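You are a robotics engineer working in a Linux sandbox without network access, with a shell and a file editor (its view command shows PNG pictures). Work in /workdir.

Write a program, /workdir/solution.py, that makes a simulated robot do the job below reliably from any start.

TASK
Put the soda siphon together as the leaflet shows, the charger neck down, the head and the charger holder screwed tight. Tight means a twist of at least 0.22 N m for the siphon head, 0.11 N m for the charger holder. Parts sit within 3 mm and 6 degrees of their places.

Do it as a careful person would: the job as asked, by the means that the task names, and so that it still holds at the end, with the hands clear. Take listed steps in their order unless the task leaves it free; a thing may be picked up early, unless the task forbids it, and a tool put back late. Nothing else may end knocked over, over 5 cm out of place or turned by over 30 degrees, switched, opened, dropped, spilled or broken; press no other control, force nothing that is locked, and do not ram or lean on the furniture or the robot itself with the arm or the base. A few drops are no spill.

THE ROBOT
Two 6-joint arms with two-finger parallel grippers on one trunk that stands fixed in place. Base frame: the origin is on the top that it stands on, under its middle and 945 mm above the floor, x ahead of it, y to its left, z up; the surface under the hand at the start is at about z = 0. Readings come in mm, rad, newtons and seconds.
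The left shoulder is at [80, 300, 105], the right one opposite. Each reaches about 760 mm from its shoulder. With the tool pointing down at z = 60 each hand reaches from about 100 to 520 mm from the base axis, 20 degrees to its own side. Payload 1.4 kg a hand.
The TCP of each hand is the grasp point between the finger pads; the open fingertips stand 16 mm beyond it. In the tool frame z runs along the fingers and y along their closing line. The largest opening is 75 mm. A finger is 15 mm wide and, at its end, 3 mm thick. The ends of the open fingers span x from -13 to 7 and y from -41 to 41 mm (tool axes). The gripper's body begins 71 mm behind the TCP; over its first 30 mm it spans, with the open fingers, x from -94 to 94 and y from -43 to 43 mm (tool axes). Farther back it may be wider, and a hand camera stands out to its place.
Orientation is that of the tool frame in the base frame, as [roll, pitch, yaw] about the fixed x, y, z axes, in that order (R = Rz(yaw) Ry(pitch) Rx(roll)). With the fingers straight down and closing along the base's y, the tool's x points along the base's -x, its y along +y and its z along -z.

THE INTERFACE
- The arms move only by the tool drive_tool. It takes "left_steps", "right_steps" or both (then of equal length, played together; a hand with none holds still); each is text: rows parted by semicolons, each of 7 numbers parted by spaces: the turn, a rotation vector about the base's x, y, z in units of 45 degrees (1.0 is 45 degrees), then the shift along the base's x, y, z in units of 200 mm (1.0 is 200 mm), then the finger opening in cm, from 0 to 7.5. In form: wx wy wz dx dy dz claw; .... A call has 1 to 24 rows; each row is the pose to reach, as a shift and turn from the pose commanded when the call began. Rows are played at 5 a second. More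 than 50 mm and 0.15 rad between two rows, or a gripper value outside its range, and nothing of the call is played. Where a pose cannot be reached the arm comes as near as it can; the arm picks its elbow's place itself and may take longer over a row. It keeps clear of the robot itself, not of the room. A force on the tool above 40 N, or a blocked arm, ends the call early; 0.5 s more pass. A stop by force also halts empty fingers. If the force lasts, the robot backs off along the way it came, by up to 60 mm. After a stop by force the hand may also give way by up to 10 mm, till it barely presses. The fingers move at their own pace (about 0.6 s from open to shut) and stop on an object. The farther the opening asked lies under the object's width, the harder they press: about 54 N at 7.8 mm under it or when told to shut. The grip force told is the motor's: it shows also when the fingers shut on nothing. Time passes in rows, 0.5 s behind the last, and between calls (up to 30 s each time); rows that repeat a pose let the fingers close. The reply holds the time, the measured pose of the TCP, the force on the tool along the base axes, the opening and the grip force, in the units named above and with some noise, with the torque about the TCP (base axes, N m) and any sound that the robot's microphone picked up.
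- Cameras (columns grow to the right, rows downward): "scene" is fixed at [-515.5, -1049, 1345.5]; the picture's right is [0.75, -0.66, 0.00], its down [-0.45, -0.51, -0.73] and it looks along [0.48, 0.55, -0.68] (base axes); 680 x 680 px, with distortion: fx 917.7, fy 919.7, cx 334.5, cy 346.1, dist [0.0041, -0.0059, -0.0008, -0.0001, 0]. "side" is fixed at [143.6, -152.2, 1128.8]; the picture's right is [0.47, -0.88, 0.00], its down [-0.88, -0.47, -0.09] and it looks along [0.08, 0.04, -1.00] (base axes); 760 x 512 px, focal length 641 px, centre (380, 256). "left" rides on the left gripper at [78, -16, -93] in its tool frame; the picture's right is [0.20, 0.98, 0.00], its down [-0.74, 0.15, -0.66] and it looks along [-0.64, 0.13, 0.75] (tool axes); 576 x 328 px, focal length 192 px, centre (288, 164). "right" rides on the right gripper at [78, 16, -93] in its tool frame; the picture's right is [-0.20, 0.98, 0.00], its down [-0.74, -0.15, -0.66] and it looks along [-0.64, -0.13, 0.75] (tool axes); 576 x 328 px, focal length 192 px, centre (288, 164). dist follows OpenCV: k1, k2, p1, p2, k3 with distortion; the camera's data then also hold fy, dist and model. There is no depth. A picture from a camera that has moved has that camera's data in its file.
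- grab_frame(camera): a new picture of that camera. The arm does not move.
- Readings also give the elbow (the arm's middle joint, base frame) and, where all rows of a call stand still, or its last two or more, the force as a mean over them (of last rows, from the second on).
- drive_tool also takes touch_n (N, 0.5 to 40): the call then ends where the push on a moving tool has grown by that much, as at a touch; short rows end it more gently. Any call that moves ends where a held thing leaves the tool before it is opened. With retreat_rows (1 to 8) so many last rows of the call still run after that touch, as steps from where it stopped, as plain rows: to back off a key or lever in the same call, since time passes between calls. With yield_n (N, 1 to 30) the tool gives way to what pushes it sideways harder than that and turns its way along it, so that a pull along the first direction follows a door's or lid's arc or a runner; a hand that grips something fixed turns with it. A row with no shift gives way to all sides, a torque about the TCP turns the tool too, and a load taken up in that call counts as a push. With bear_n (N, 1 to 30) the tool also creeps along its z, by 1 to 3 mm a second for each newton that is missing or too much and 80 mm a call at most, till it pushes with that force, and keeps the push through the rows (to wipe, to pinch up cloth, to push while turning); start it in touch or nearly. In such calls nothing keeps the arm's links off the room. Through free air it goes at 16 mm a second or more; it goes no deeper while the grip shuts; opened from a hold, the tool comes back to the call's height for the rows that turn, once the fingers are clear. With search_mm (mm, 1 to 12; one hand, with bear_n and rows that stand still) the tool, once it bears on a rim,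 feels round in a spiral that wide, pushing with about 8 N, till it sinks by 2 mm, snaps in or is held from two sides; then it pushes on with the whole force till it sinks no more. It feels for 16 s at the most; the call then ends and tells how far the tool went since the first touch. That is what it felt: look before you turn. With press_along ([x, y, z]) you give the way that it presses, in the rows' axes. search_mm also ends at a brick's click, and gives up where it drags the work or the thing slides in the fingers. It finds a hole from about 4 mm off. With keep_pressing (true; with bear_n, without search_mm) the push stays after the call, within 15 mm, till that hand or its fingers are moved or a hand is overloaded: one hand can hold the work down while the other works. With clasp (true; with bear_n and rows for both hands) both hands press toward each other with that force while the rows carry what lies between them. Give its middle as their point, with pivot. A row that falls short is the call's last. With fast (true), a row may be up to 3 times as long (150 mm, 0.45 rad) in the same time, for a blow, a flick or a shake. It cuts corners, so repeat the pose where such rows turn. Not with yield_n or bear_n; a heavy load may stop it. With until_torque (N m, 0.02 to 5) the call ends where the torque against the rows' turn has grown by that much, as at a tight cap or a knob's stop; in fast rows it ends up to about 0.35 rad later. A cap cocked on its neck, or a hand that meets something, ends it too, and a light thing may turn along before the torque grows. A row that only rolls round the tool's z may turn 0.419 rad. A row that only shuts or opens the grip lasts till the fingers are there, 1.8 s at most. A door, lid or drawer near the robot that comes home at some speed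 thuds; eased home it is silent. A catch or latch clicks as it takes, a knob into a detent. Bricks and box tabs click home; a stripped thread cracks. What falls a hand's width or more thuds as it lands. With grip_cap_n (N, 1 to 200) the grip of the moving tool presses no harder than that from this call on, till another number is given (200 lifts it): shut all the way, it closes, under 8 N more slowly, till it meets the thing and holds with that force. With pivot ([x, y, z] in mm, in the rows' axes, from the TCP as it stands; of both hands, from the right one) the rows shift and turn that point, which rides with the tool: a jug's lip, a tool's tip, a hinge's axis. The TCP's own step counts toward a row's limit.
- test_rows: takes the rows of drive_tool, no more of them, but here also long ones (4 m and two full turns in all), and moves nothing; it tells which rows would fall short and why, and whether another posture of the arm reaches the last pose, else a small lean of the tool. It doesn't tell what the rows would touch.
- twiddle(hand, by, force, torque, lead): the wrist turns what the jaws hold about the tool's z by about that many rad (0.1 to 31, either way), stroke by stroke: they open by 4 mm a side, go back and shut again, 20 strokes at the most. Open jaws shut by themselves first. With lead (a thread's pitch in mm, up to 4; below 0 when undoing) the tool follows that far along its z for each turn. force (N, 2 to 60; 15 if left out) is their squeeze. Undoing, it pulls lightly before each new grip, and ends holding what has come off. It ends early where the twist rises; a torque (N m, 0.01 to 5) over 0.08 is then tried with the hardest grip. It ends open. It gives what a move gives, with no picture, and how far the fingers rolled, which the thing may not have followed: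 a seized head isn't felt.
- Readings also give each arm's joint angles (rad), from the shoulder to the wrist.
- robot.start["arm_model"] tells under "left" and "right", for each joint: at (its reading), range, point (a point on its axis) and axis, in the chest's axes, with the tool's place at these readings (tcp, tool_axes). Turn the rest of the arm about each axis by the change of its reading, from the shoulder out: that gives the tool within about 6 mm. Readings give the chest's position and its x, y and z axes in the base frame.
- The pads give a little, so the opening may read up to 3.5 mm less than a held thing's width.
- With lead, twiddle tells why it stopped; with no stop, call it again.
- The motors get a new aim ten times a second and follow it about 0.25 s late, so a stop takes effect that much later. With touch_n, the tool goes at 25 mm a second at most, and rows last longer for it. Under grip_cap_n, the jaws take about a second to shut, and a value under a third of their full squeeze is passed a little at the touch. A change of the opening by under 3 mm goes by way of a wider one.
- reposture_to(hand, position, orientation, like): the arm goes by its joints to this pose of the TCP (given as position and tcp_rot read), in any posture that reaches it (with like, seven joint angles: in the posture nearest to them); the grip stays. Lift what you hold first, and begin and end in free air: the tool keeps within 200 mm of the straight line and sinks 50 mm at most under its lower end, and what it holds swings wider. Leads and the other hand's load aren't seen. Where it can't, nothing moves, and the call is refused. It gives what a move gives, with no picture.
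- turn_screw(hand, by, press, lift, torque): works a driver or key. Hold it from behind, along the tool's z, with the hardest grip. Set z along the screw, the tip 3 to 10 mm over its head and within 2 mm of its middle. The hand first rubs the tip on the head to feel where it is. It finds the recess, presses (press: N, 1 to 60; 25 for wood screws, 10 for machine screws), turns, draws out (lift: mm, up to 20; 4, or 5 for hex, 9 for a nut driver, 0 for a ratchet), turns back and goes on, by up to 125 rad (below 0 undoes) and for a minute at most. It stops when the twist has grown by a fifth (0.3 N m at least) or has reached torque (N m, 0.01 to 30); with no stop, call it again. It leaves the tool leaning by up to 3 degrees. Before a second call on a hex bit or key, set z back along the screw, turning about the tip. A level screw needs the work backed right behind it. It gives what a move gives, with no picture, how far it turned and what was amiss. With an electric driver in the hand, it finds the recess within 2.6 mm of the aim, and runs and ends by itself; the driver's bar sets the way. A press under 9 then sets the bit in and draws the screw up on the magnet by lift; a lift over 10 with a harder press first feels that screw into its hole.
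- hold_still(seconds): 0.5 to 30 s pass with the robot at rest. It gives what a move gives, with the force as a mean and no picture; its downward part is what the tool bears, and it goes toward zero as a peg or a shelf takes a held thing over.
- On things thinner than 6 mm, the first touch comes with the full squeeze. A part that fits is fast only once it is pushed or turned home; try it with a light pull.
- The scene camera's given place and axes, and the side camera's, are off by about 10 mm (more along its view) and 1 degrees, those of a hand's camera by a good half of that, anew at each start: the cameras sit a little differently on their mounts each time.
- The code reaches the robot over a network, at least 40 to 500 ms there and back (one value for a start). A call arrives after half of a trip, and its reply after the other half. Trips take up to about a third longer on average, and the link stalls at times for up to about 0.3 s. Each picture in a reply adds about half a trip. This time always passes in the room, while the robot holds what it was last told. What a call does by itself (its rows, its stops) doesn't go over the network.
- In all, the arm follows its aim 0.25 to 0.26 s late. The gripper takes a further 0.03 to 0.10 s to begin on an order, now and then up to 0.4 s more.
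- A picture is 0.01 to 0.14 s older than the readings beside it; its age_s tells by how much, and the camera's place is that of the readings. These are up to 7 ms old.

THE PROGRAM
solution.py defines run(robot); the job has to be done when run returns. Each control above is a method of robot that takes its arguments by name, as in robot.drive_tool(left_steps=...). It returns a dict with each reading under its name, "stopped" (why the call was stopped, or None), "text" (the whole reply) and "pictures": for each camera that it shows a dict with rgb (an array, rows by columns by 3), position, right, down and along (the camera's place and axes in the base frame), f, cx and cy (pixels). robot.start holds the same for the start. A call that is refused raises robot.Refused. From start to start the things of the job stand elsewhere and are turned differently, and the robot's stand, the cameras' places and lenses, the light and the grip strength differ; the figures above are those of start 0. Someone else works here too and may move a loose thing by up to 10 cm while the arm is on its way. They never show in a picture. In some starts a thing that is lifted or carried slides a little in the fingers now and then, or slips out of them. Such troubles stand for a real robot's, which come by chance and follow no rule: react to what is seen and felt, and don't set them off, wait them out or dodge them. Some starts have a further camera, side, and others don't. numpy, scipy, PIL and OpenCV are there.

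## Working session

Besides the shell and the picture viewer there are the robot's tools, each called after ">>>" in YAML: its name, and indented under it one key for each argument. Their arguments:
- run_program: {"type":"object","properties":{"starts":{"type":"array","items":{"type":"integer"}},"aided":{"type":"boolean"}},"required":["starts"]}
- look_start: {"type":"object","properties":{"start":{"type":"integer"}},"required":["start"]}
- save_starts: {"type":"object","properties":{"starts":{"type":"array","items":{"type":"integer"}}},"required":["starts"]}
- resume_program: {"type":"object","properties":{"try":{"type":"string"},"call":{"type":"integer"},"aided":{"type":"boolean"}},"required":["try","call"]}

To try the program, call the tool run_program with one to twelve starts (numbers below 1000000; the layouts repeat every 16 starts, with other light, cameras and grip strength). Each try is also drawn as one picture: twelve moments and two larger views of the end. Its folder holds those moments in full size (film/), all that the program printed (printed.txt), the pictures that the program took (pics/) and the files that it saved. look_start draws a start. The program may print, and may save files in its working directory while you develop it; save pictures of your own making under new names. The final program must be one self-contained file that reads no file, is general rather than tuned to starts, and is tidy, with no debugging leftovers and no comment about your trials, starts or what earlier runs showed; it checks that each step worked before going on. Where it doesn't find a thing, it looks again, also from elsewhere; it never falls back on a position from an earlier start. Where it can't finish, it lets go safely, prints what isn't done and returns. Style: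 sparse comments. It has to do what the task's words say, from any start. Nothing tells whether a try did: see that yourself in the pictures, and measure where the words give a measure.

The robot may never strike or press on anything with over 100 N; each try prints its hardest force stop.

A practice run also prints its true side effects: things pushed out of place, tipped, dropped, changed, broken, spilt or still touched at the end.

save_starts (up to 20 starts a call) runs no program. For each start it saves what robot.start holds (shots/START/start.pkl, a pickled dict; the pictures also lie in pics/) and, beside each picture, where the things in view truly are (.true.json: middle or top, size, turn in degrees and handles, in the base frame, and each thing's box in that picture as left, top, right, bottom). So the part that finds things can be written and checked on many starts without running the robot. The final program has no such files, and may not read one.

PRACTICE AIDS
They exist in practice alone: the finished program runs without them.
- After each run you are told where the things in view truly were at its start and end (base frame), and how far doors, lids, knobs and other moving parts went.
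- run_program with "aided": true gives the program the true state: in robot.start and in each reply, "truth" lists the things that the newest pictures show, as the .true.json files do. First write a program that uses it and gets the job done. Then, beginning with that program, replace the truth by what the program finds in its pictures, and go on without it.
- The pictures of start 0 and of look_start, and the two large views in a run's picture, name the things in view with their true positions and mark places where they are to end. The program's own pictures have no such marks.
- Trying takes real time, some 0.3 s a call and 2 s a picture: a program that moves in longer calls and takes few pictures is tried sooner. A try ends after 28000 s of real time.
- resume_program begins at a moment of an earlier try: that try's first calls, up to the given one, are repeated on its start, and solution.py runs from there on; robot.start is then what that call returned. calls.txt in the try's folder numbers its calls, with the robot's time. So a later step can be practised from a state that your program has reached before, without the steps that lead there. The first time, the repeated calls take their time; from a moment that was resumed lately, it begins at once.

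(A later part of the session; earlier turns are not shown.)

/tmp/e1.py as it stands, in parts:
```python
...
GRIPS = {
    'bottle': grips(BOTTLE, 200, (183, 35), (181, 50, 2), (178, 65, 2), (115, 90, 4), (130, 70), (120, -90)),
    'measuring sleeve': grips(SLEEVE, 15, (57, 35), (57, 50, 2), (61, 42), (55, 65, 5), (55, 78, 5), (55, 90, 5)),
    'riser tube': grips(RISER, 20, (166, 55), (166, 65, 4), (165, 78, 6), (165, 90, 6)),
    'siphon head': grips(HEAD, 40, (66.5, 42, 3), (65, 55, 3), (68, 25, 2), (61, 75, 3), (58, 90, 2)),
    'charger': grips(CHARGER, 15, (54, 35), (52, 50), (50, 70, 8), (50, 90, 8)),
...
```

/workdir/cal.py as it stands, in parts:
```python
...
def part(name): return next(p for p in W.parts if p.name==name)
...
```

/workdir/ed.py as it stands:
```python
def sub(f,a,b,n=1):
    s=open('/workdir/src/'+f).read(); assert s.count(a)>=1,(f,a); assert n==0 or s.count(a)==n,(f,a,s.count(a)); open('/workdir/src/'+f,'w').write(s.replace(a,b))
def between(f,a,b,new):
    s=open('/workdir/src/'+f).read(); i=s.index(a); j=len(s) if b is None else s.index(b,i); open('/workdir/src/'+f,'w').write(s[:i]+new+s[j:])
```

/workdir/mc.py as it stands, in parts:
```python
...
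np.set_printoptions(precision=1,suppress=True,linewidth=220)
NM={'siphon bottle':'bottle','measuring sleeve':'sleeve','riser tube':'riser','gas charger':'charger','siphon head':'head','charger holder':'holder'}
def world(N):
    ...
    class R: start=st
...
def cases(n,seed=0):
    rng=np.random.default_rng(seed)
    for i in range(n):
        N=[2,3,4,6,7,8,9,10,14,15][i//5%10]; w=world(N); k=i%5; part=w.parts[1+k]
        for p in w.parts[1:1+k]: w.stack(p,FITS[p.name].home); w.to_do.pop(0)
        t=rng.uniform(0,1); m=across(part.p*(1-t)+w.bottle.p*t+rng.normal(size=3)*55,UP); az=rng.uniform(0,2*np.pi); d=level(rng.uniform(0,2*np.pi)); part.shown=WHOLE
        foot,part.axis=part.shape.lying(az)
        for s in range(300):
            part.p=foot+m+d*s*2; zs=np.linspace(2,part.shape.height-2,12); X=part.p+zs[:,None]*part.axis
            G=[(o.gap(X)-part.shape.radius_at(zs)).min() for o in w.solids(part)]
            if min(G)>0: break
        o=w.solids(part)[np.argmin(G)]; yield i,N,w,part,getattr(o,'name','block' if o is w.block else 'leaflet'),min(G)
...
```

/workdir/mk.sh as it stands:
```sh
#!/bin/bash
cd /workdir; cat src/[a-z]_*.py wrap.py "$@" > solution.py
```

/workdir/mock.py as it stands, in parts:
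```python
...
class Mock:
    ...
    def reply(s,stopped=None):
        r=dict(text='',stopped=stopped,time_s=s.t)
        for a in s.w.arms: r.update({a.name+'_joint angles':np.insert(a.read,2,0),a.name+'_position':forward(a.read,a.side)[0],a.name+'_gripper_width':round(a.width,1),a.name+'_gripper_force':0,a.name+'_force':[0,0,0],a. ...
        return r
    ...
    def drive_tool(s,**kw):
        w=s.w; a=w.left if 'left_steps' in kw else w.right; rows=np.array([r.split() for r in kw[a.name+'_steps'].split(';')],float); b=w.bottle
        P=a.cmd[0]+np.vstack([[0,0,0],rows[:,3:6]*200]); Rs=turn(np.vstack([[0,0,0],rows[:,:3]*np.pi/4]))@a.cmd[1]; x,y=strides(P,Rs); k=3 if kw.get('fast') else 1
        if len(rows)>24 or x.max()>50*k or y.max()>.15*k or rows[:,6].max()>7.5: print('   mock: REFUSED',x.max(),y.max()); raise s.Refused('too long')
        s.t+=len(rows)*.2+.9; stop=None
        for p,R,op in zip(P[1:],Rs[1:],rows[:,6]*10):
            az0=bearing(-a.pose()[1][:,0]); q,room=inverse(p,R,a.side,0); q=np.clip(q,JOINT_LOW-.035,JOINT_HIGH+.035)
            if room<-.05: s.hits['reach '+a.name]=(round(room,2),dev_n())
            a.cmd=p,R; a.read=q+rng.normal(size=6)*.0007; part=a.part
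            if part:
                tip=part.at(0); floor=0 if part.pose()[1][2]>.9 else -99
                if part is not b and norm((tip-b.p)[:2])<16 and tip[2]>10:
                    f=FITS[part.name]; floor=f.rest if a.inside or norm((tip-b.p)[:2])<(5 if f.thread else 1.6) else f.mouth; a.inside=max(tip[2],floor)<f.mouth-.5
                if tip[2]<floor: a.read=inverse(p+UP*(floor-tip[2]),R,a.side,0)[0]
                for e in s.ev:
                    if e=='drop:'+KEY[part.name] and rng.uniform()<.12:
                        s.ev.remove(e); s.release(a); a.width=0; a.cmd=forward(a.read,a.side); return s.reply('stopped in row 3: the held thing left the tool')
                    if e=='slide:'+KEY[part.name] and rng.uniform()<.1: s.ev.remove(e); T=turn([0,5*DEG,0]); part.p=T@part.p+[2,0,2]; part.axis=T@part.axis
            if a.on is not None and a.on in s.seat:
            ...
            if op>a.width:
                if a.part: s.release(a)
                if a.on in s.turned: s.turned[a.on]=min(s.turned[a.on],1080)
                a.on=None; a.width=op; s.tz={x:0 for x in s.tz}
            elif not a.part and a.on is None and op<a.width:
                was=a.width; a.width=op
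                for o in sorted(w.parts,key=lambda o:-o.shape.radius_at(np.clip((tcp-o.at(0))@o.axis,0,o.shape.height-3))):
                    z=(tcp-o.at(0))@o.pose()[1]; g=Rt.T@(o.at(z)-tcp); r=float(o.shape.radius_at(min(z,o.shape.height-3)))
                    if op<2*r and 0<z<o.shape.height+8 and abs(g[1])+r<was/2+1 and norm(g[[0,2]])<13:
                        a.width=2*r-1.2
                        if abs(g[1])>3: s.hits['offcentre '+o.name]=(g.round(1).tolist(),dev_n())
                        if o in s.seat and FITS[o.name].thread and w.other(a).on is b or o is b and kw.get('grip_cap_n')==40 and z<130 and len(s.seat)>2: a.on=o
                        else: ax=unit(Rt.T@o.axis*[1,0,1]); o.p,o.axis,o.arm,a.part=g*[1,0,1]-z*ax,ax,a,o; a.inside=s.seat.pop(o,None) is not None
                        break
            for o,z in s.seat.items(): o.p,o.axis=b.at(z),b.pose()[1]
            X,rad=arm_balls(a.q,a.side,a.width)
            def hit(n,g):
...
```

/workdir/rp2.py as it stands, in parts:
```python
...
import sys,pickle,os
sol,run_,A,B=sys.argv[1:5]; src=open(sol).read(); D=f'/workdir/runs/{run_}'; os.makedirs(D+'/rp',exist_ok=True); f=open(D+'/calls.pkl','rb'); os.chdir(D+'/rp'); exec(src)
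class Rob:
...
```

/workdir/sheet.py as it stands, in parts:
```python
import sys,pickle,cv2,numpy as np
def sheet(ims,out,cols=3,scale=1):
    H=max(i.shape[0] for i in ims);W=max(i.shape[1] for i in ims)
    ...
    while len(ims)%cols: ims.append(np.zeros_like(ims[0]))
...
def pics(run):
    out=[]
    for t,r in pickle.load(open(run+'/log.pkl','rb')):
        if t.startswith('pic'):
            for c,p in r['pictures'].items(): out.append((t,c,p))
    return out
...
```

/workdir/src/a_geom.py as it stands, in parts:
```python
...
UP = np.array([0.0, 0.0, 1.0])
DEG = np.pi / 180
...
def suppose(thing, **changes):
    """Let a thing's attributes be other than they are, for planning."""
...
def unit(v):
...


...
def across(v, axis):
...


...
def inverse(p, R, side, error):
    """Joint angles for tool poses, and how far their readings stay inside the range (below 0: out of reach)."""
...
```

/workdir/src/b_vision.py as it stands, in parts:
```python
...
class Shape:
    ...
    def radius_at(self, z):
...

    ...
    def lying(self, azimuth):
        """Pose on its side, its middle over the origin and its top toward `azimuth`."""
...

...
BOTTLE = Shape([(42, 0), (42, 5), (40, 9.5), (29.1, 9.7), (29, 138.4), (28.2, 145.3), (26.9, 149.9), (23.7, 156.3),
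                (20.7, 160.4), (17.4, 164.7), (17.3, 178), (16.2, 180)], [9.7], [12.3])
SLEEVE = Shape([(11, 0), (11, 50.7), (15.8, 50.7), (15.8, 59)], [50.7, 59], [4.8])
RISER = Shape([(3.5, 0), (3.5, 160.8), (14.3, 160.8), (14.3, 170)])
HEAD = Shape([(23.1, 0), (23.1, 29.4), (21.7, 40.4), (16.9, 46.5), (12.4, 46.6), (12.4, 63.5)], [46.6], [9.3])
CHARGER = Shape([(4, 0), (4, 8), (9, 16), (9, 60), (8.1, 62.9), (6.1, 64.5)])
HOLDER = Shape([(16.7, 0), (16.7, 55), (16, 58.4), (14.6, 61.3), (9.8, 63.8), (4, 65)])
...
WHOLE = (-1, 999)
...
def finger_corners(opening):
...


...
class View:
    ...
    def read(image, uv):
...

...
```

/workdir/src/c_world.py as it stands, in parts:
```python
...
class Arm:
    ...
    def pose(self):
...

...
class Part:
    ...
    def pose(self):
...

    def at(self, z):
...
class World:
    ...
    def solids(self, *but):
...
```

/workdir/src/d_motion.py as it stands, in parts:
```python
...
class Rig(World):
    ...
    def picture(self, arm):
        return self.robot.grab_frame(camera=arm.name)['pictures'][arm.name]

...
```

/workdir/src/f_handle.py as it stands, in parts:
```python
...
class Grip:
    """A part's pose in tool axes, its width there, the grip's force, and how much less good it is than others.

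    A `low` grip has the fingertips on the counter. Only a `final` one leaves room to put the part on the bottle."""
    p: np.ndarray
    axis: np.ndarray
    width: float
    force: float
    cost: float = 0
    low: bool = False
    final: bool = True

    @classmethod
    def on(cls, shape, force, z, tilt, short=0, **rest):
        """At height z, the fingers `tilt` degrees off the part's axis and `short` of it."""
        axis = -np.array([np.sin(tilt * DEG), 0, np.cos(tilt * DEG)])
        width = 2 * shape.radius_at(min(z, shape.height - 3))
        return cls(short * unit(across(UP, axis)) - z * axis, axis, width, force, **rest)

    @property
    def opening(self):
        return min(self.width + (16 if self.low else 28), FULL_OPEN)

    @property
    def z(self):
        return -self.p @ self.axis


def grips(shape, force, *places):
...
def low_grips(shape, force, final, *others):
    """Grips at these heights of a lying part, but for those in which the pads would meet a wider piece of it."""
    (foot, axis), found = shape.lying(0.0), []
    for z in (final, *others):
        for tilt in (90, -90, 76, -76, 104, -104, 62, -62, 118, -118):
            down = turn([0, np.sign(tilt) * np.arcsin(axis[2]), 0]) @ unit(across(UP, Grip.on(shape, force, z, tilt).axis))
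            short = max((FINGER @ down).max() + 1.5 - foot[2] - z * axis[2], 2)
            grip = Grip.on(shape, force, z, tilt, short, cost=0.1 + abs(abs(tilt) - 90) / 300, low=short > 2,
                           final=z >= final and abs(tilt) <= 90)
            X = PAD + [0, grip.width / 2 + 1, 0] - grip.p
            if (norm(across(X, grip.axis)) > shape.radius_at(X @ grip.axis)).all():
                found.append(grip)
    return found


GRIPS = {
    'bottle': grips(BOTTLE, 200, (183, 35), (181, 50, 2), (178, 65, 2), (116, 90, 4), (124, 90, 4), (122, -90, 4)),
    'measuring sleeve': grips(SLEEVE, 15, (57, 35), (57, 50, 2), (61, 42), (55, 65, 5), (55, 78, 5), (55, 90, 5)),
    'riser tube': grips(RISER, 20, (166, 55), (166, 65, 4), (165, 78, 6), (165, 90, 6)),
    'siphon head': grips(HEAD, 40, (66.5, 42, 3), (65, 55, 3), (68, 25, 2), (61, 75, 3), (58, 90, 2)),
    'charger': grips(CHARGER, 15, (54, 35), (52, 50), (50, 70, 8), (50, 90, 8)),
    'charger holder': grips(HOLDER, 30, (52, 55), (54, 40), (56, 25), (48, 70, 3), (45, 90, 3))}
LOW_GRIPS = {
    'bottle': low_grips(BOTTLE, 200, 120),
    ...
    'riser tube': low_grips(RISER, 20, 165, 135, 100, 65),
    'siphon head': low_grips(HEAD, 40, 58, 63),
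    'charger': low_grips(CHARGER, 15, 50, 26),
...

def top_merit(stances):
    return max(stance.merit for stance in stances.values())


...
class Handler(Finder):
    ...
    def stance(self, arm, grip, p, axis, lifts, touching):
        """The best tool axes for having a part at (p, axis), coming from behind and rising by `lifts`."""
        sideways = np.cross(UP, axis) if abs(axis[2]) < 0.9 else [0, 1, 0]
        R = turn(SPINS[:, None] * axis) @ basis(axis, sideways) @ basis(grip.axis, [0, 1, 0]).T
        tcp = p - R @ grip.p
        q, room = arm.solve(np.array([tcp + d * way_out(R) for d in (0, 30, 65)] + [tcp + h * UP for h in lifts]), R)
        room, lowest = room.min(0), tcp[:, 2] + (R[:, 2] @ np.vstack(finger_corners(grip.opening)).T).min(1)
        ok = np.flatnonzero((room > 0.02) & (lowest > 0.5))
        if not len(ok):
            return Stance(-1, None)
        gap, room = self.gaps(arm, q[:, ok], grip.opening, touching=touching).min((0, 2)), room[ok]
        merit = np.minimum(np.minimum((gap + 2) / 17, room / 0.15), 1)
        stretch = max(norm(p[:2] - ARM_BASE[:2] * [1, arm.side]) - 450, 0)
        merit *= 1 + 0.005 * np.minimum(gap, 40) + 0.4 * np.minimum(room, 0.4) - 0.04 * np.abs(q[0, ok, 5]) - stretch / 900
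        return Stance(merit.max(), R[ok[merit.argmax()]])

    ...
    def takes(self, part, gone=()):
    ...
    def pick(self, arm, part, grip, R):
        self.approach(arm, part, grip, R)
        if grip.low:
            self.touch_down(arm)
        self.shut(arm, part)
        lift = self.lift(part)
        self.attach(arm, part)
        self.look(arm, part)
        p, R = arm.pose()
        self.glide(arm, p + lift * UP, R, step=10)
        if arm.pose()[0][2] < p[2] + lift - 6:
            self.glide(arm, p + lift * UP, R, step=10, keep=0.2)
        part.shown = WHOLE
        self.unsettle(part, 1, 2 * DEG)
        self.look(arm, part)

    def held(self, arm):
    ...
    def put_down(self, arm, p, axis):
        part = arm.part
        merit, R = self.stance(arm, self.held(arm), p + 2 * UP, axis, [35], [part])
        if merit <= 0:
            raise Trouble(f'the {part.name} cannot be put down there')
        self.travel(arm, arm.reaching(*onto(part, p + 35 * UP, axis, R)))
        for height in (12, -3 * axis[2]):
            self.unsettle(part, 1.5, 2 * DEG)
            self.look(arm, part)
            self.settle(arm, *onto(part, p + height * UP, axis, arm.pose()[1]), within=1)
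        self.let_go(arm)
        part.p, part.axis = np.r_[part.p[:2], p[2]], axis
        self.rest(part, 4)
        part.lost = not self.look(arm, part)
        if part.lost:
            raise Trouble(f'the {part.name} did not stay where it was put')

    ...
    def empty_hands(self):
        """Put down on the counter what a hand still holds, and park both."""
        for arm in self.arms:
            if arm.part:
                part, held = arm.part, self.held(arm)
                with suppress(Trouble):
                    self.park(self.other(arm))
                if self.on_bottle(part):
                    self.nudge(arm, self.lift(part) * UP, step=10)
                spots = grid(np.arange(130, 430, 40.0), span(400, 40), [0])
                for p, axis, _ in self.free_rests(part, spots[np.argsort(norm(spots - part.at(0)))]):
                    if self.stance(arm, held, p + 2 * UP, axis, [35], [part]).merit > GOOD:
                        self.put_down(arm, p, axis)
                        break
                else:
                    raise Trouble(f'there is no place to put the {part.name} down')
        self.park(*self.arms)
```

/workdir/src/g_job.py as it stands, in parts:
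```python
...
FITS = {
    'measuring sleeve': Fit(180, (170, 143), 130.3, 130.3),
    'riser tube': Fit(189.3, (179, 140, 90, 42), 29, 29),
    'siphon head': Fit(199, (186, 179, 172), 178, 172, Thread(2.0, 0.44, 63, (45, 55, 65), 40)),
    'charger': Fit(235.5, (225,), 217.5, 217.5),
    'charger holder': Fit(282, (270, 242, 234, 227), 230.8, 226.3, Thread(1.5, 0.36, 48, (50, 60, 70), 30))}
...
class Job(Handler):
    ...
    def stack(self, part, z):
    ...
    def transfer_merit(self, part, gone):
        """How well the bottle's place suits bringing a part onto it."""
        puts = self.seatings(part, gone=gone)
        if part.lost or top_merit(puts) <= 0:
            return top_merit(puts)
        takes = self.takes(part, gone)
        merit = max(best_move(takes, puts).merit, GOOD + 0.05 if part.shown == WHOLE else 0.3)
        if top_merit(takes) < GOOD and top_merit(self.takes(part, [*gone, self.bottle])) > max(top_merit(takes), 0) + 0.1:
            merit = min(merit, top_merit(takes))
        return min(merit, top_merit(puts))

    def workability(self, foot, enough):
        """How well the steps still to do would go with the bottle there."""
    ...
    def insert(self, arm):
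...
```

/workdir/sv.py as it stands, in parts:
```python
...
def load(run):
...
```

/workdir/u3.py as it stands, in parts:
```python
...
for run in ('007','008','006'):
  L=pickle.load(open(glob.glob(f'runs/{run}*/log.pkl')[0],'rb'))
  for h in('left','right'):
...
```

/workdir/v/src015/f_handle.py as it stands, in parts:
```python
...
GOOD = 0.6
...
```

```bash
cd /workdir && cat > pv.py <<'EOF'
# pv.py RUN:i,j ... zoomed hand pictures
import pickle,cv2,sys,glob,numpy as np
from sheet import sheet
ims=[]
for a in sys.argv[1:]:
    run,ids=a.split(':'); f=open(glob.glob(f'runs/{run}*')[0]+'/calls.pkl','rb'); C=[]
    try:
        while 1: C.append(pickle.load(f))
    except EOFError: pass
    for i in map(int,ids.split(',')):
        for j in range(i,i+6):
            if C[j][0]=='grab_frame':
                p=list(C[j][2]['pictures'].values())[0]['rgb'][::-1,::-1,::-1]; p=(255*(p/255.)**.7).astype(np.uint8); im=cv2.resize(p[60:300,160:420],None,fx=2.2,fy=2.2,interpolation=cv2.INTER_CUBIC); cv2.putText(im,f'{run[-3:]}:{j}',(4,18),0,.6,(0,255,255),1); ims.append(im); break
sheet(ims,'v/a.png',3,1)
EOF
grep -n "drive l\|see l bottle" runs/015_start181/dev.txt | sed -n 14,30p | cut -c1-170; python3 pv.py 015_start187:38,40,79,81 015_start181:39 015_start177:38
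```

```text
57:[31 292s] drive l 6 d [  8.9 -17.  -35.5] w1  P [169.4 -51.5 207.3] F [ 0.6 -2.1  1.2] Tz 0.0 -0.04 g 63.1 0.1  
58:[32 293s] drive l 1 d [ 0.4  1.  -1.3] w0  P [170.5 -50.9 206. ] F [ 0.6 -1.5  0.6] Tz 0.01 0.02 g 63.1 0.1  
59:[33 295s]    see l bottle True q0.83 n156 sh [0.8 0.3 1.6] rot [0.  0.1 0. ] est [165.8 -61.6  90.4] [ 0.2 -0.1] true [164.0, -60.0, 90.0] 0
60:[34 296s] drive l 3 d [  3.1  -8.2 -19. ] w0  P [173.1 -58.1 189.1] F [-0.1  0.7  0.4] Tz -0.01 0.0 g 63.1 0.0  
61:[35 298s] drive l 1 d [ 0.1 -0.4 -1.7] w0  P [172.4 -58.9 185.7] F [-0.4  2.8 -1.7] Tz -0.08 -0.01 g 63.1 0.0  
62:[36 299s] drive l 1 d [0.6 0.1 0.4] w0  P [173.  -58.3 185. ] F [-0.8  0.6  0. ] Tz 0.02 0.0 g 63.1 0.0  
63:[37 301s]    see l bottle True q0.77 n183 sh [-0.3 -0.6  1. ] rot [0.2 0.2 0. ] est [165.6 -62.   90.5] [ 0.2 -0.2] true [164.0, -60.0, 90.0] 0
64:[38 303s] drive l 2 d [0. 0. 0.] w0 {'grip_cap_n': 200} P [173.4 -58.7 185.2] F [-0.5  0.3  0.3] Tz 0.0 0.03 g 34.2 54.7  
65:[39 306s]    see l bottle True q0.80 n159 sh [-0.3  0.5 -0.3] rot [0.6 0.2 0. ] est [165.4 -61.   90.2] [ 0.6 -0.6] true [164.0, -60.0, 90.0] 0
66:[40 308s] drive l 5 d [ 0.1  0.4 39.2] w0  P [170.7 -45.7 200.5] F [-1.   2.  -8.3] Tz -0.01 0.03 g 34.3 54.2  
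67:[41 310s] drive l 3 d [ 2.1 -8.2 12.9] w4  P [172.8 -52.9 208.2] F [-0.1  0.  -8.1] Tz -0.03 -0.01 g 34.3 54.2  
68:[42 312s]    see l bottle True q0.79 n177 sh [ 1.  -2.9 -0.1] rot [-4.1 -1.6 -0. ] est [165.7 -55.4 114. ] [ 0.4 -0.8] true [164.0, -54.0, 112.0] 1
70:[43 319s] drive l 10 d [116.8  85.    8.3] w22  P [284.9  29.3 219.2] F [ 0.2 -1.1 -6.9] Tz 0.04 -0.01 g 34.3 54.2  
71:[44 322s]    see l bottle True q0.76 n179 sh [ 0.4 -0.3  0.2] rot [-0.7 -0.8 -0. ] est [281.2  24.2 125.8] [-0.5 -0.1] true [278.0, 26.0, 126.0] 1
72:[45 324s] drive l 4 d [  1.1  -0.  -23.6] w1  P [285.2  29.3 195. ] F [-0.7 -1.6 -5.9] Tz 0.05 -0.01 g 34.3 54.6  
73:[46 326s] drive l 1 d [ 2.8  1.  -0.2] w0  P [287.4  31.  195.4] F [-0.2 -0.2 -6.9] Tz -0.02 0.0 g 34.3 54.1  
74:[47 328s] drive l 1 d [ 1.6 -0.1 -0.3] w0  P [288.5  31.3 195.3] F [-2.9  1.9 -9.6] Tz 0.08 -0.01 g 34.3 54.8  
```

View /workdir/v/a.png

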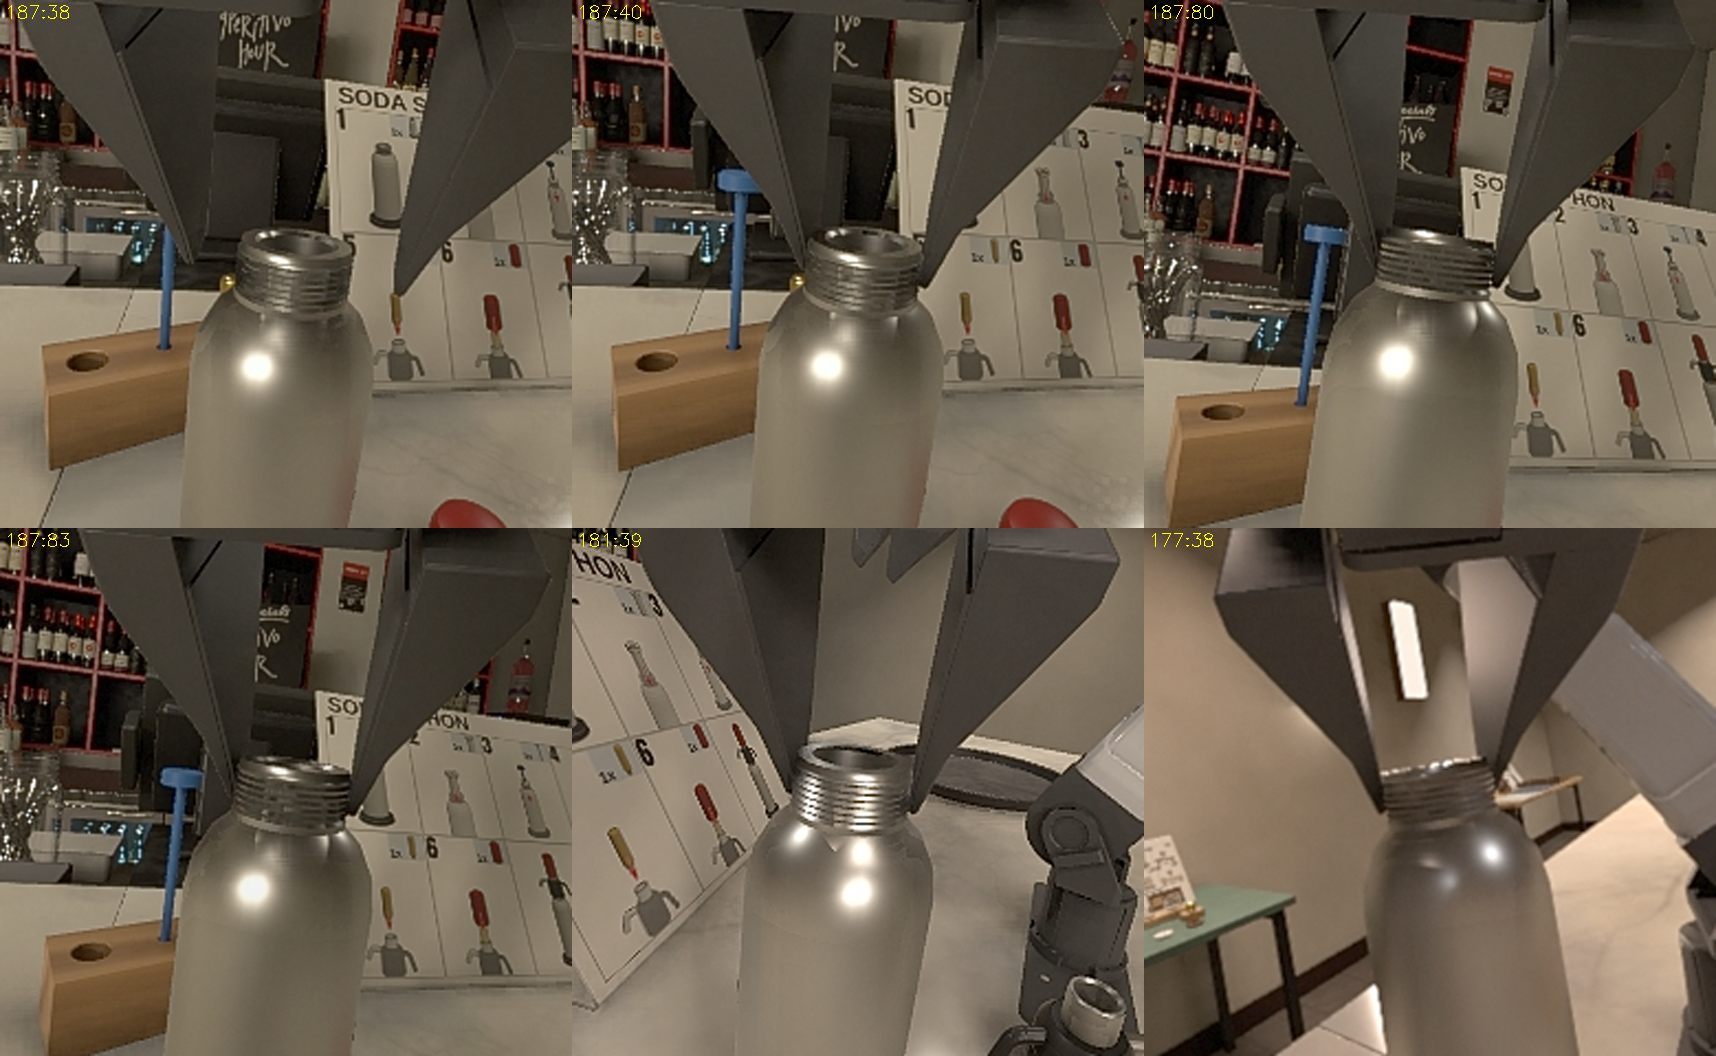

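```bash
cd /workdir && cat > gt.py <<'EOF'
from mc import *
from matplotlib.path import Path
EOF
cat > gt.py <<'EOF'
from mc import *
poly=np.array([(7.7,15.7),(-6.8,11.9),(-48.1,-45),(7.7,-45)],np.float32)
F=np.array([(x,0,z) for x in np.arange(-48,8,.5) for z in np.arange(-45,16,.5) if cv2.pointPolygonTest(poly,(float(x),float(z)),False)>=0])
S={'bottle':(BOTTLE,165,178,17.3),'measuring sleeve':(SLEEVE,50.7,59,15.8),'riser tube':(RISER,160.8,170,14.3),'siphon head':(HEAD,46.6,63.5,12.4),'charger':(CHARGER,30,60,9),'charger holder':(HOLDER,20,55,16.7)}
from scipy.ndimage import distance_transform_edt as edt
for n,(sh,z0,z1,r) in S.items():
    for g in GRIPS[n]:
        t=np.arctan2(-g.axis[0],-g.axis[2])/DEG; s0=g.p@unit(across(UP,g.axis))
        if n=='bottle' and g.z<150: continue
        Z=np.arange(z0-15,z1+25,1.); Sh=np.arange(-15,22,1.); ok=np.zeros((len(Z),len(Sh)),bool)
        al=F@g.axis; la=F@unit(across(UP,g.axis))
        for i,z in enumerate(Z):
            for j,s in enumerate(Sh):
                a=al+z; d=np.abs(la-s); c=a[(d<.5)&(a>=z0)&(a<=z1)]
                ok[i,j]=len(c)>0 and np.ptp(c)>=5 and (np.hypot(d,r+.7)>sh.radius_at(a)).all()
        D=edt(np.pad(ok,1))[1:-1,1:-1]; i,j=np.unravel_index(D.argmax(),D.shape); i0,j0=np.abs(Z-g.z).argmin(),np.abs(Sh-s0).argmin()
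        print(n,f'z {g.z:.0f} tilt {t:.0f} short {s0:.0f} tol {D[i0,j0]:.1f} | best z {Z[i]:.0f} short {Sh[j]:.0f} tol {D[i,j]:.1f}', ' by short:',[(int(Sh[k]),int(Z[D[:,k].argmax()]),round(D[:,k].max(),1).item()) for k in (13,15,17,19,21)])
EOF
python3 gt.py
```

```text
bottle z 183 tilt 35 short 0 tol 2.2 | best z 184 short 3 tol 3.6  by short: [(-2, 182, 1.4), (0, 183, 2.2), (2, 184, 3.2), (4, 183, 3.0), (6, 183, 2.2)]
bottle z 181 tilt 50 short 2 tol 2.2 | best z 183 short 6 tol 4.0  by short: [(-2, 179, 2.2), (0, 180, 2.2), (2, 181, 2.2), (4, 182, 3.0), (6, 183, 4.0)]
bottle z 178 tilt 65 short 2 tol 3.2 | best z 180 short 6 tol 4.0  by short: [(-2, 176, 3.2), (0, 177, 3.2), (2, 178, 3.2), (4, 179, 3.2), (6, 180, 4.0)]
measuring sleeve z 57 tilt 35 short 0 tol 6.4 | best z 48 short 1 tol 12.0  by short: [(-2, 45, 10.8), (0, 46, 12.0), (2, 47, 11.0), (4, 44, 9.1), (6, 42, 7.6)]
measuring sleeve z 57 tilt 50 short 2 tol 7.1 | best z 48 short -1 tol 12.0  by short: [(-2, 46, 12.0), (0, 48, 11.2), (2, 51, 10.0), (4, 54, 8.9), (6, 54, 7.0)]
measuring sleeve z 61 tilt 42 short -0 tol 3.6 | best z 47 short -1 tol 12.0  by short: [(-2, 46, 11.3), (0, 46, 12.0), (2, 51, 10.4), (4, 53, 9.0), (6, 52, 7.0)]
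measuring sleeve z 55 tilt 65 short 5 tol 7.8 | best z 47 short -4 tol 12.0  by short: [(-2, 48, 11.2), (0, 50, 10.3), (2, 52, 9.4), (4, 54, 8.6), (6, 55, 7.3)]
measuring sleeve z 55 tilt 78 short 5 tol 8.0 | best z 50 short -4 tol 11.0  by short: [(-2, 50, 10.4), (0, 51, 10.0), (2, 52, 9.2), (4, 53, 8.5), (6, 54, 7.8)]
measuring sleeve z 55 tilt 90 short 5 tol 7.0 | best z 51 short -5 tol 11.0  by short: [(-2, 51, 10.0), (0, 51, 9.4), (2, 52, 9.0), (4, 53, 8.0), (6, 53, 7.1)]
riser tube z 166 tilt 55 short -0 tol 7.1 | best z 158 short -2 tol 12.1  by short: [(-2, 157, 12.1), (0, 160, 11.2), (2, 162, 9.8), (4, 165, 8.9), (6, 166, 7.3)]
riser tube z 166 tilt 65 short 4 tol 8.5 | best z 159 short -3 tol 12.1  by short: [(-2, 159, 11.7), (0, 161, 10.8), (2, 163, 9.5), (4, 164, 8.6), (6, 165, 7.3)]
riser tube z 165 tilt 78 short 6 tol 7.8 | best z 160 short -4 tol 11.4  by short: [(-2, 160, 10.6), (0, 161, 10.0), (2, 162, 9.2), (4, 164, 8.9), (6, 165, 8.0)]
riser tube z 165 tilt 90 short 6 tol 7.3 | best z 161 short -5 tol 11.0  by short: [(-2, 161, 10.6), (0, 162, 10.0), (2, 162, 9.2), (4, 163, 8.6), (6, 164, 7.3)]
siphon head z 66 tilt 42 short 3 tol 4.0 | best z 68 short 4 tol 5.0  by short: [(-2, 64, 2.0), (0, 65, 3.0), (2, 66, 4.0), (4, 67, 5.0), (6, 66, 3.6)]
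siphon head z 65 tilt 55 short 3 tol 3.2 | best z 67 short 6 tol 4.5  by short: [(-2, 63, 2.2), (0, 63, 3.0), (2, 64, 3.6), (4, 65, 4.0), (6, 66, 4.5)]
siphon head z 68 tilt 25 short 2 tol 4.0 | best z 69 short 1 tol 4.5  by short: [(-2, 66, 2.8), (0, 67, 4.0), (2, 68, 4.5), (4, 67, 3.6), (6, 66, 3.0)]
siphon head z 61 tilt 75 short 3 tol 3.0 | best z 63 short 4 tol 5.0  by short: [(-2, 60, 4.1), (0, 61, 4.5), (2, 62, 4.1), (4, 62, 5.0), (6, 62, 5.0)]
siphon head z 58 tilt 90 short 2 tol 4.0 | best z 60 short -10 tol 6.0  by short: [(-2, 59, 6.0), (0, 59, 6.0), (2, 59, 6.0), (4, 59, 6.0), (6, 59, 6.0)]
charger z 54 tilt 35 short 0 tol 8.6 | best z 29 short -1 tol 15.0  by short: [(-2, 28, 14.0), (0, 28, 14.0), (2, 26, 12.0), (4, 24, 10.0), (6, 22, 8.0)]
charger z 52 tilt 50 short 0 tol 9.9 | best z 32 short -2 tol 14.0  by short: [(-2, 32, 14.0), (0, 35, 13.0), (2, 35, 11.0), (4, 35, 9.0), (6, 34, 7.0)]
charger z 50 tilt 70 short 8 tol 6.0 | best z 38 short -1 tol 15.0  by short: [(-2, 35, 14.0), (0, 38, 14.0), (2, 37, 12.0), (4, 37, 10.0), (6, 36, 8.0)]
charger z 50 tilt 90 short 8 tol 7.0 | best z 38 short -1 tol 15.0  by short: [(-2, 36, 14.0), (0, 42, 15.0), (2, 41, 13.0), (4, 41, 11.0), (6, 41, 9.0)]
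charger holder z 52 tilt 55 short -0 tol 6.3 | best z 29 short -1 tol 15.0  by short: [(-2, 24, 14.0), (0, 29, 14.0), (2, 28, 12.0), (4, 28, 10.0), (6, 27, 8.0)]
charger holder z 54 tilt 40 short 0 tol 5.0 | best z 18 short -2 tol 14.0  by short: [(-2, 18, 14.0), (0, 18, 13.0), (2, 18, 11.0), (4, 18, 9.0), (6, 17, 7.0)]
charger holder z 56 tilt 25 short 0 tol 5.4 | best z 21 short 1 tol 17.0  by short: [(-2, 18, 14.0), (0, 20, 16.0), (2, 21, 16.3), (4, 19, 14.9), (6, 18, 13.0)]
charger holder z 48 tilt 70 short 3 tol 10.4 | best z 28 short -1 tol 15.0  by short: [(-2, 25, 14.0), (0, 28, 14.0), (2, 27, 12.0), (4, 27, 10.0), (6, 26, 8.0)]
charger holder z 45 tilt 90 short 3 tol 12.0 | best z 28 short -1 tol 15.0  by short: [(-2, 26, 14.0), (0, 32, 15.0), (2, 31, 13.0), (4, 31, 11.0), (6, 31, 9.0)]
```

```bash
cd /workdir && cat > /tmp/e5.py <<'EOF'
exec(open('/workdir/ed.py').read())
between('f_handle.py','GRIPS = {\n','LOW_GRIPS','''GRIPS = {
    'bottle': grips(BOTTLE, 200, (183, 50, 5), (184, 35, 3), (180, 65, 5), (116, 90, 4), (124, 90, 4), (122, -90, 4)),
    'measuring sleeve': grips(SLEEVE, 15, (56, 35, 1), (56, 50, 2), (60, 42, 2), (55, 65, 4), (54, 78, 4), (54, 90, 4)),
    'riser tube': grips(RISER, 20, (165, 55, 1), (165, 65, 4), (165, 78, 6), (164, 90, 6)),
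    'siphon head': grips(HEAD, 40, (67, 42, 4), (65.5, 55, 4.5), (68, 25, 2), (62, 75, 4), (59, 90, 2)),
    'charger': grips(CHARGER, 15, (53, 35), (52, 50), (50, 70, 7), (50, 90, 7)),
    'charger holder': grips(HOLDER, 30, (50, 55), (51, 40), (54, 25), (48, 70, 3), (45, 90, 3))}
''')
sub('f_handle.py',"low=short > 2,\n                           final","low=True,\n                           final")
sub('f_handle.py',"low_grips(HEAD, 40, 58, 63)","low_grips(HEAD, 40, 59, 63)")
sub('f_handle.py',"A `low` grip has the fingertips on the counter.","A `low` grip is for a lying part.")
sub('f_handle.py',"room, lowest = room.min(0), tcp[:, 2] + (R[:, 2] @ np.vstack(finger_corners(grip.opening)).T).min(1)\n        ok = np.flatnonzero((room > 0.02) & (lowest > 0.5))","room = room.min(0)\n        ok = np.flatnonzero((room > 0.02) & (tip_height(tcp, R, grip.opening) > 0.5))")
sub('f_handle.py','''def top_merit(''','''def tip_height(p, R, opening):
    return p[..., 2] + (R[..., 2, :] @ np.vstack(finger_corners(opening)).T).min(-1)


def top_merit(''')
sub('f_handle.py',"        if grip.low:\n","        if tip_height(*arm.pose(), arm.width) < 6 and part is not self.head:\n")
sub('f_handle.py',"self.stance(arm, self.held(arm), p + 2 * UP, axis, [35], [part])","self.stance(arm, self.held(arm), p + 5 * UP, axis, [35], [part])")
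sub('f_handle.py',"self.stance(arm, held, p + 2 * UP, axis, [35], [part])","self.stance(arm, held, p + 5 * UP, axis, [35], [part])")
EOF
python3 /tmp/e5.py; sed -i 's/\[2,3,4,6,7,8,9,10,14,15\]/[2,3,4,6,7,8,9,10,15,2]/' mc.py; cat > /tmp/d1.py <<'EOF'
import sys; sys.path.insert(0,'/workdir')
from mc import *
w=world(13); w.bottle.p=np.array([360.,100,0])
for p in w.parts[1:4]: w.stack(p,FITS[p.name].home); w.to_do.pop(0)
c=w.charger; f,c.axis=c.shape.lying(331*DEG); c.p=f+[363,171,0]; c.shown=WHOLE
print(w.leaflet.p, w.holder.p, w.block.p)
print(top_merit(w.takes(c)), top_merit(w.takes(c,[w.bottle])), w.workability(w.bottle.p,0))
print({(k[0].name,k[1].z):round(v.merit,2) for k,v in w.takes(w.bottle).items()})
EOF
python3 /tmp/d1.py
```

```text
[ 473.8 -184.1  114.6] [194.  47.   0.] [314. 293.  26.]
-1.0 -1.0 0.65
{('left', np.float64(116.0)): np.float64(0.71), ('left', np.float64(124.0)): np.float64(1.15), ('left', np.float64(122.0)): -1.0, ('right', np.float64(116.0)): np.float64(0.74), ('right', np.float64(124.0)): np.float64(1.19), ('right', np.float64(122.0)): -1.0}
```

```bash
cd /workdir && cat >> /tmp/d1.py <<'EOF'
for o in w.solids(c):
    with suppose(o,p=None): print(getattr(o,'name','box'),top_merit(w.takes(c)))
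with suppose(w.bottle,p=None), suppose(w.block,p=None): print(top_merit(w.takes(c)))
print(w.block.R)
EOF
python3 /tmp/d1.py
```

```text
[ 473.8 -184.1  114.6] [194.  47.   0.] [314. 293.  26.]
-1.0 -1.0 0.65
{('left', np.float64(116.0)): np.float64(0.71), ('left', np.float64(124.0)): np.float64(1.15), ('left', np.float64(122.0)): -1.0, ('right', np.float64(116.0)): np.float64(0.74), ('right', np.float64(124.0)): np.float64(1.19), ('right', np.float64(122.0)): -1.0}
bottle 1.2848380385815386
charger holder -1.0
box -1.0
box -1.0
stand -1.0
stand -1.0
stand -1.0
1.2869430845284855
[[ 0.1  1.   0. ]
 [-1.   0.1  0. ]
 [ 0.   0.   1. ]]
```

```bash
cd /workdir && cat > /tmp/e6.py <<'EOF'
exec(open('/workdir/ed.py').read())
sub('g_job.py','''        if top_merit(takes) < GOOD and top_merit(self.takes(part, [*gone, self.bottle])) > max(top_merit(takes), 0) + 0.1:
            merit = min(merit, top_merit(takes))
        return min(merit, top_merit(puts))
''','''        with suppose(self.bottle, p=None):
            in_the_way = top_merit(takes) < GOOD and top_merit(self.takes(part, gone)) > max(top_merit(takes), 0) + 0.1
        return min(merit, top_merit(puts), top_merit(takes) if in_the_way else merit)
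''')
EOF
python3 /tmp/e6.py; sed -i 's/and 0<z<o.shape.height+8/and 0<z<o.shape.height+11/; s/norm(g\[\[0,2\]\])<13/norm(g[[0,2]])<15/' mock.py
python3 - <<'EOF'
s=open('/workdir/mock.py').read()
s=s.replace("            if part:\n                tip=part.at(0)","            lo=tip_height(*a.pose(),a.width); a.fz=max(-lo,0)*1.7\n            if lo<0: a.read=inverse(p-UP*lo,R,a.side,0)[0]\n            if part:\n                tip=part.at(0)")
s=s.replace("a.name+'_force':[0,0,0]","a.name+'_force':[0,0,round(getattr(a,'fz',0),1)]")
open('/workdir/mock.py','w').write(s)
EOF
./mk.sh x6.py; export OMP_NUM_THREADS=1; (timeout 570 python3 mock.py 13 1 > /tmp/m1.txt 2>&1 &  timeout 570 python3 mock.py 14 1 > /tmp/m2.txt 2>&1; wait); cat /tmp/m1.txt /tmp/m2.txt; grep -E "DROP|FOUND|MISSING|>> (pick|put_down)|TROUBLE" runs/m13_1/dev.txt runs/m14_1/dev.txt -h | sed -E 's/ +/ /g' | cut -c1-170
```

```text
13 1 [] seated 5 {'siphon head': np.float64(0.47), 'charger holder': np.float64(0.47)} hits {'table': (np.float64(-0.4), 558)} sim 1054 calls 666 cpu 285 unused []
        mock: lying measuring sleeve [271.  97.  14.] 96
     Working on the measuring sleeve: the measuring sleeve slipped out of the left hand.
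        mock: lying measuring sleeve [219. 132.  14.] 45
        mock: lying riser tube [407. 142.   9.] 113
     Working on the riser tube: the riser tube slipped out of the left hand.
        mock: lying riser tube [170. 177.   9.] -135
        mock: lying siphon head [236. -89.  23.] 295
     Working on the siphon head: the siphon head slipped out of the right hand.
        mock: lying charger [322. 149.   9.] 171
     Working on the charger: the charger slipped out of the left hand.
        mock: lying charger holder [283.  41.  17.] 4
     Working on the charger holder: the charger holder slipped out of the left hand.
        mock: lying charger holder [171.  41.  17.] -135
maxrss 247
14 1 [] seated 5 {'siphon head': 0.51, 'charger holder': np.float64(0.51)} hits {'table': (np.float64(-0.2), 469)} sim 912 calls 575 cpu 279 unused []
        mock: lying measuring sleeve [328.  95.  14.] 349
     Working on the measuring sleeve: the measuring sleeve slipped out of the left hand.
        mock: lying measuring sleeve [173.  43.  14.] -45
        mock: lying riser tube [387. 224.   9.] 54
     Working on the riser tube: the riser tube slipped out of the left hand.
        mock: lying siphon head [239. -88.  23.] 11
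     Working on the siphon head: the siphon head slipped out of the left hand.
        mock: lying charger [333. 279.   9.] 23
     Working on the charger: the charger slipped out of the left hand.
        mock: lying charger holder [351. 136.  17.] 153
     Working on the charger holder: the charger holder slipped out of the left hand.
     Working on the charger holder: the charger holder has turned in the hand.
     Working on the charger holder: no clear way for the left arm.
     Working on the charger holder: no clear way for the left arm.
     Working on the charger holder: no clear way for the left arm.
     Working on the charger holder: no clear way for the left arm.
     Working on the charger holder: no clear way for the left arm.
        mock: lying charger holder [374. 120.  17.] 90
maxrss 244
[28 40s] >> pick right bottle 183/50 az82 t=63
[38 42s] >> put_down right [360. 100. 0.] [0. 0. 1.] t=77
[49 45s] >> pick left sleeve 56/50 az-38 t=96
[61 48s] DROP measuring sleeve row 2 10 at [269.7 99.8 168.2] low 139
[63 48s] TROUBLE travel the measuring sleeve slipped out of the left hand
[72 54s] FOUND measuring sleeve [269.1 101.5 13.8] [-0.1 1. 0.1] true [271. 97. 14.] 85 scatter 2 bottle 91
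[72 58s] >> pick left sleeve 28/-76 az-83 t=131
[87 60s] >> put_down left [194.2 114.2 11. ] [0.7 0.7 0.1] t=150
[97 63s] >> pick left sleeve 55/90 az45 t=167
[137 83s] >> pick left tube 165/65 az8 t=218
[147 86s] DROP riser tube row 4 8 at [326.6 191.7 295.6] low 211
[149 87s] TROUBLE travel the riser tube slipped out of the left hand
[158 92s] FOUND riser tube [406. 141.6 9. ] [-0.4 0.9 0.1] true [407. 142. 9.] 86 scatter 94 bottle 62
[158 105s] >> pick left bottle 183/50 az-30 t=250
[168 108s] >> put_down left [285. 75. 0.] [0. 0. 1.] t=261
[181 117s] >> pick left tube 135/-90 az-67 t=281
[197 119s] >> put_down left [230. 240. 3.5] [-0.7 -0.7 0.1] t=300
[207 122s] >> pick left tube 165/90 az-135 t=318
[264 139s] >> pick right head 67/42 az45 t=389
[275 142s] DROP siphon head row 1 15 at [234.3 -87.1 140.1] low 108
[277 142s] TROUBLE travel the siphon head slipped out of the right hand
[286 146s] FOUND siphon head [236. -90. 23.7] [ 0.4 -0.9 -0.1] true [236. -89. 23.] 97 scatter 3 bottle 173
[289 149s] >> pick right head 62/75 az-64 t=432
[394 182s] >> pick left charger 52/50 az-8 t=613
[404 184s] DROP charger row 5 9 at [319.4 149.5 297.8] low 266
[406 184s] TROUBLE travel the charger slipped out of the left hand
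[415 189s] FOUND charger [320.7 147.9 8.9] [-1. 0.2 0. ] true [322. 149. 9.] 90 scatter 2 bottle 82
[415 194s] >> pick right bottle 124/90 az-121 t=646
[425 197s] >> put_down right [260. -25. 0.] [0. 0. 1.] t=659
[435 201s] >> pick right charger 50/62 az170 t=675
[469 212s] >> pick left holder 50/55 az-30 t=722
[479 215s] DROP charger holder row 9 11 at [236.9 0.9 339. ] low 307
[481 215s] TROUBLE travel the charger holder slipped out of the left hand
[499 225s] FOUND charger holder [279.9 42.4 16.7] [ 1. 0.1 -0. ] true [283. 41. 17.] 90 scatter 60 bottle 68
[499 237s] >> pick left bottle 124/90 az34 t=776
[509 240s] >> put_down left [260. -50. 0.] [0. 0. 1.] t=789
[522 245s] >> pick left holder 12/-118 az-170 t=811
[538 248s] >> put_down left [193. 68. 16.7] [-0.7 -0.7 0. ] t=832
[549 252s] >> pick left holder 45/90 az-135 t=856
[28 34s] >> pick left bottle 183/50 az-15 t=63
[38 37s] >> put_down left [335. 25. 0.] [0. 0. 1.] t=74
[48 39s] >> pick left sleeve 56/35 az7 t=91
[58 41s] DROP measuring sleeve row 8 11 at [317. 73.6 248.2] low 219
[60 41s] TROUBLE travel the measuring sleeve slipped out of the left hand
[69 50s] FOUND measuring sleeve [326.3 96.3 13.8] [ 1. -0.2 0.1] true [328. 95. 14.] 85 scatter 25 bottle 72
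[69 53s] >> pick right sleeve 10/-90 az169 t=125
[85 56s] >> put_down right [149.2 65.8 11. ] [ 0.7 -0.7 0.1] t=147
[96 58s] >> pick left sleeve 55/90 az-45 t=166
[137 75s] >> pick left tube 165/55 az23 t=219
[147 80s] DROP riser tube row 7 14 at [384.4 223.1 300. ] low 216
[149 80s] TROUBLE travel the riser tube slipped out of the left hand
[158 87s] FOUND riser tube [382.6 222.8 10.2] [0.6 0.8 0.1] true [387. 224. 9.] 86 scatter 2 bottle 204
[161 91s] >> pick left tube 165/78 az52 t=261
[227 116s] >> pick left head 67/42 az-67 t=340
[237 119s] DROP siphon head row 2 10 at [236.8 -86. 171.7] low 140
[239 119s] TROUBLE travel the siphon head slipped out of the left hand
[249 122s] FOUND siphon head [239.3 -88.2 23.5] [ 1. 0.2 -0.1] true [239. -88. 23.] 97 scatter 3 bottle 147
[252 124s] >> pick right head 63/90 az12 t=385
[352 150s] >> pick left charger 52/50 az22 t=561
[362 152s] DROP charger row 3 13 at [329.8 277.8 242.4] low 211
[364 152s] TROUBLE travel the charger slipped out of the left hand
[373 155s] FOUND charger [328.2 277.8 9.2] [ 0.9 0.4 -0. ] true [333. 279. 9.] 90 scatter 2 bottle 256
[373 162s] >> pick left charger 50/76 az23 t=595
[406 173s] >> pick left holder 50/55 az-53 t=637
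[417 176s] DROP charger holder row 8 13 at [351.5 137.4 330.9] low 299
[419 176s] TROUBLE travel the charger holder slipped out of the left hand
[428 181s] FOUND charger holder [349. 135.7 16.8] [-0.9 0.5 0. ] true [351. 136. 17.] 90 scatter 3 bottle 113
[431 188s] >> pick left holder 45/-62 az-27 t=679
[446 191s] TROUBLE insert the charger holder has turned in the hand
[446 191s] >> put_down left [370. 87.5 16.7] [0. 1. 0.] t=696
[446 200s] TROUBLE travel no clear way for the left arm
[446 200s] >> put_down left [370. 87.5 16.7] [0. 1. 0.] t=696
[446 210s] TROUBLE travel no clear way for the left arm
[446 210s] >> put_down left [370. 87.5 16.7] [0. 1. 0.] t=696
[446 220s] TROUBLE travel no clear way for the left arm
[446 220s] >> put_down left [370. 87.5 16.7] [0. 1. 0.] t=696
[446 230s] TROUBLE travel no clear way for the left arm
[446 230s] >> put_down left [370. 87.5 16.7] [0. 1. 0.] t=696
[446 239s] TROUBLE travel no clear way for the left arm
[446 239s] >> put_down left [370. 87.5 16.7] [0. 1. 0.] t=696
[459 243s] >> pick left holder 45/62 az90 t=717
```

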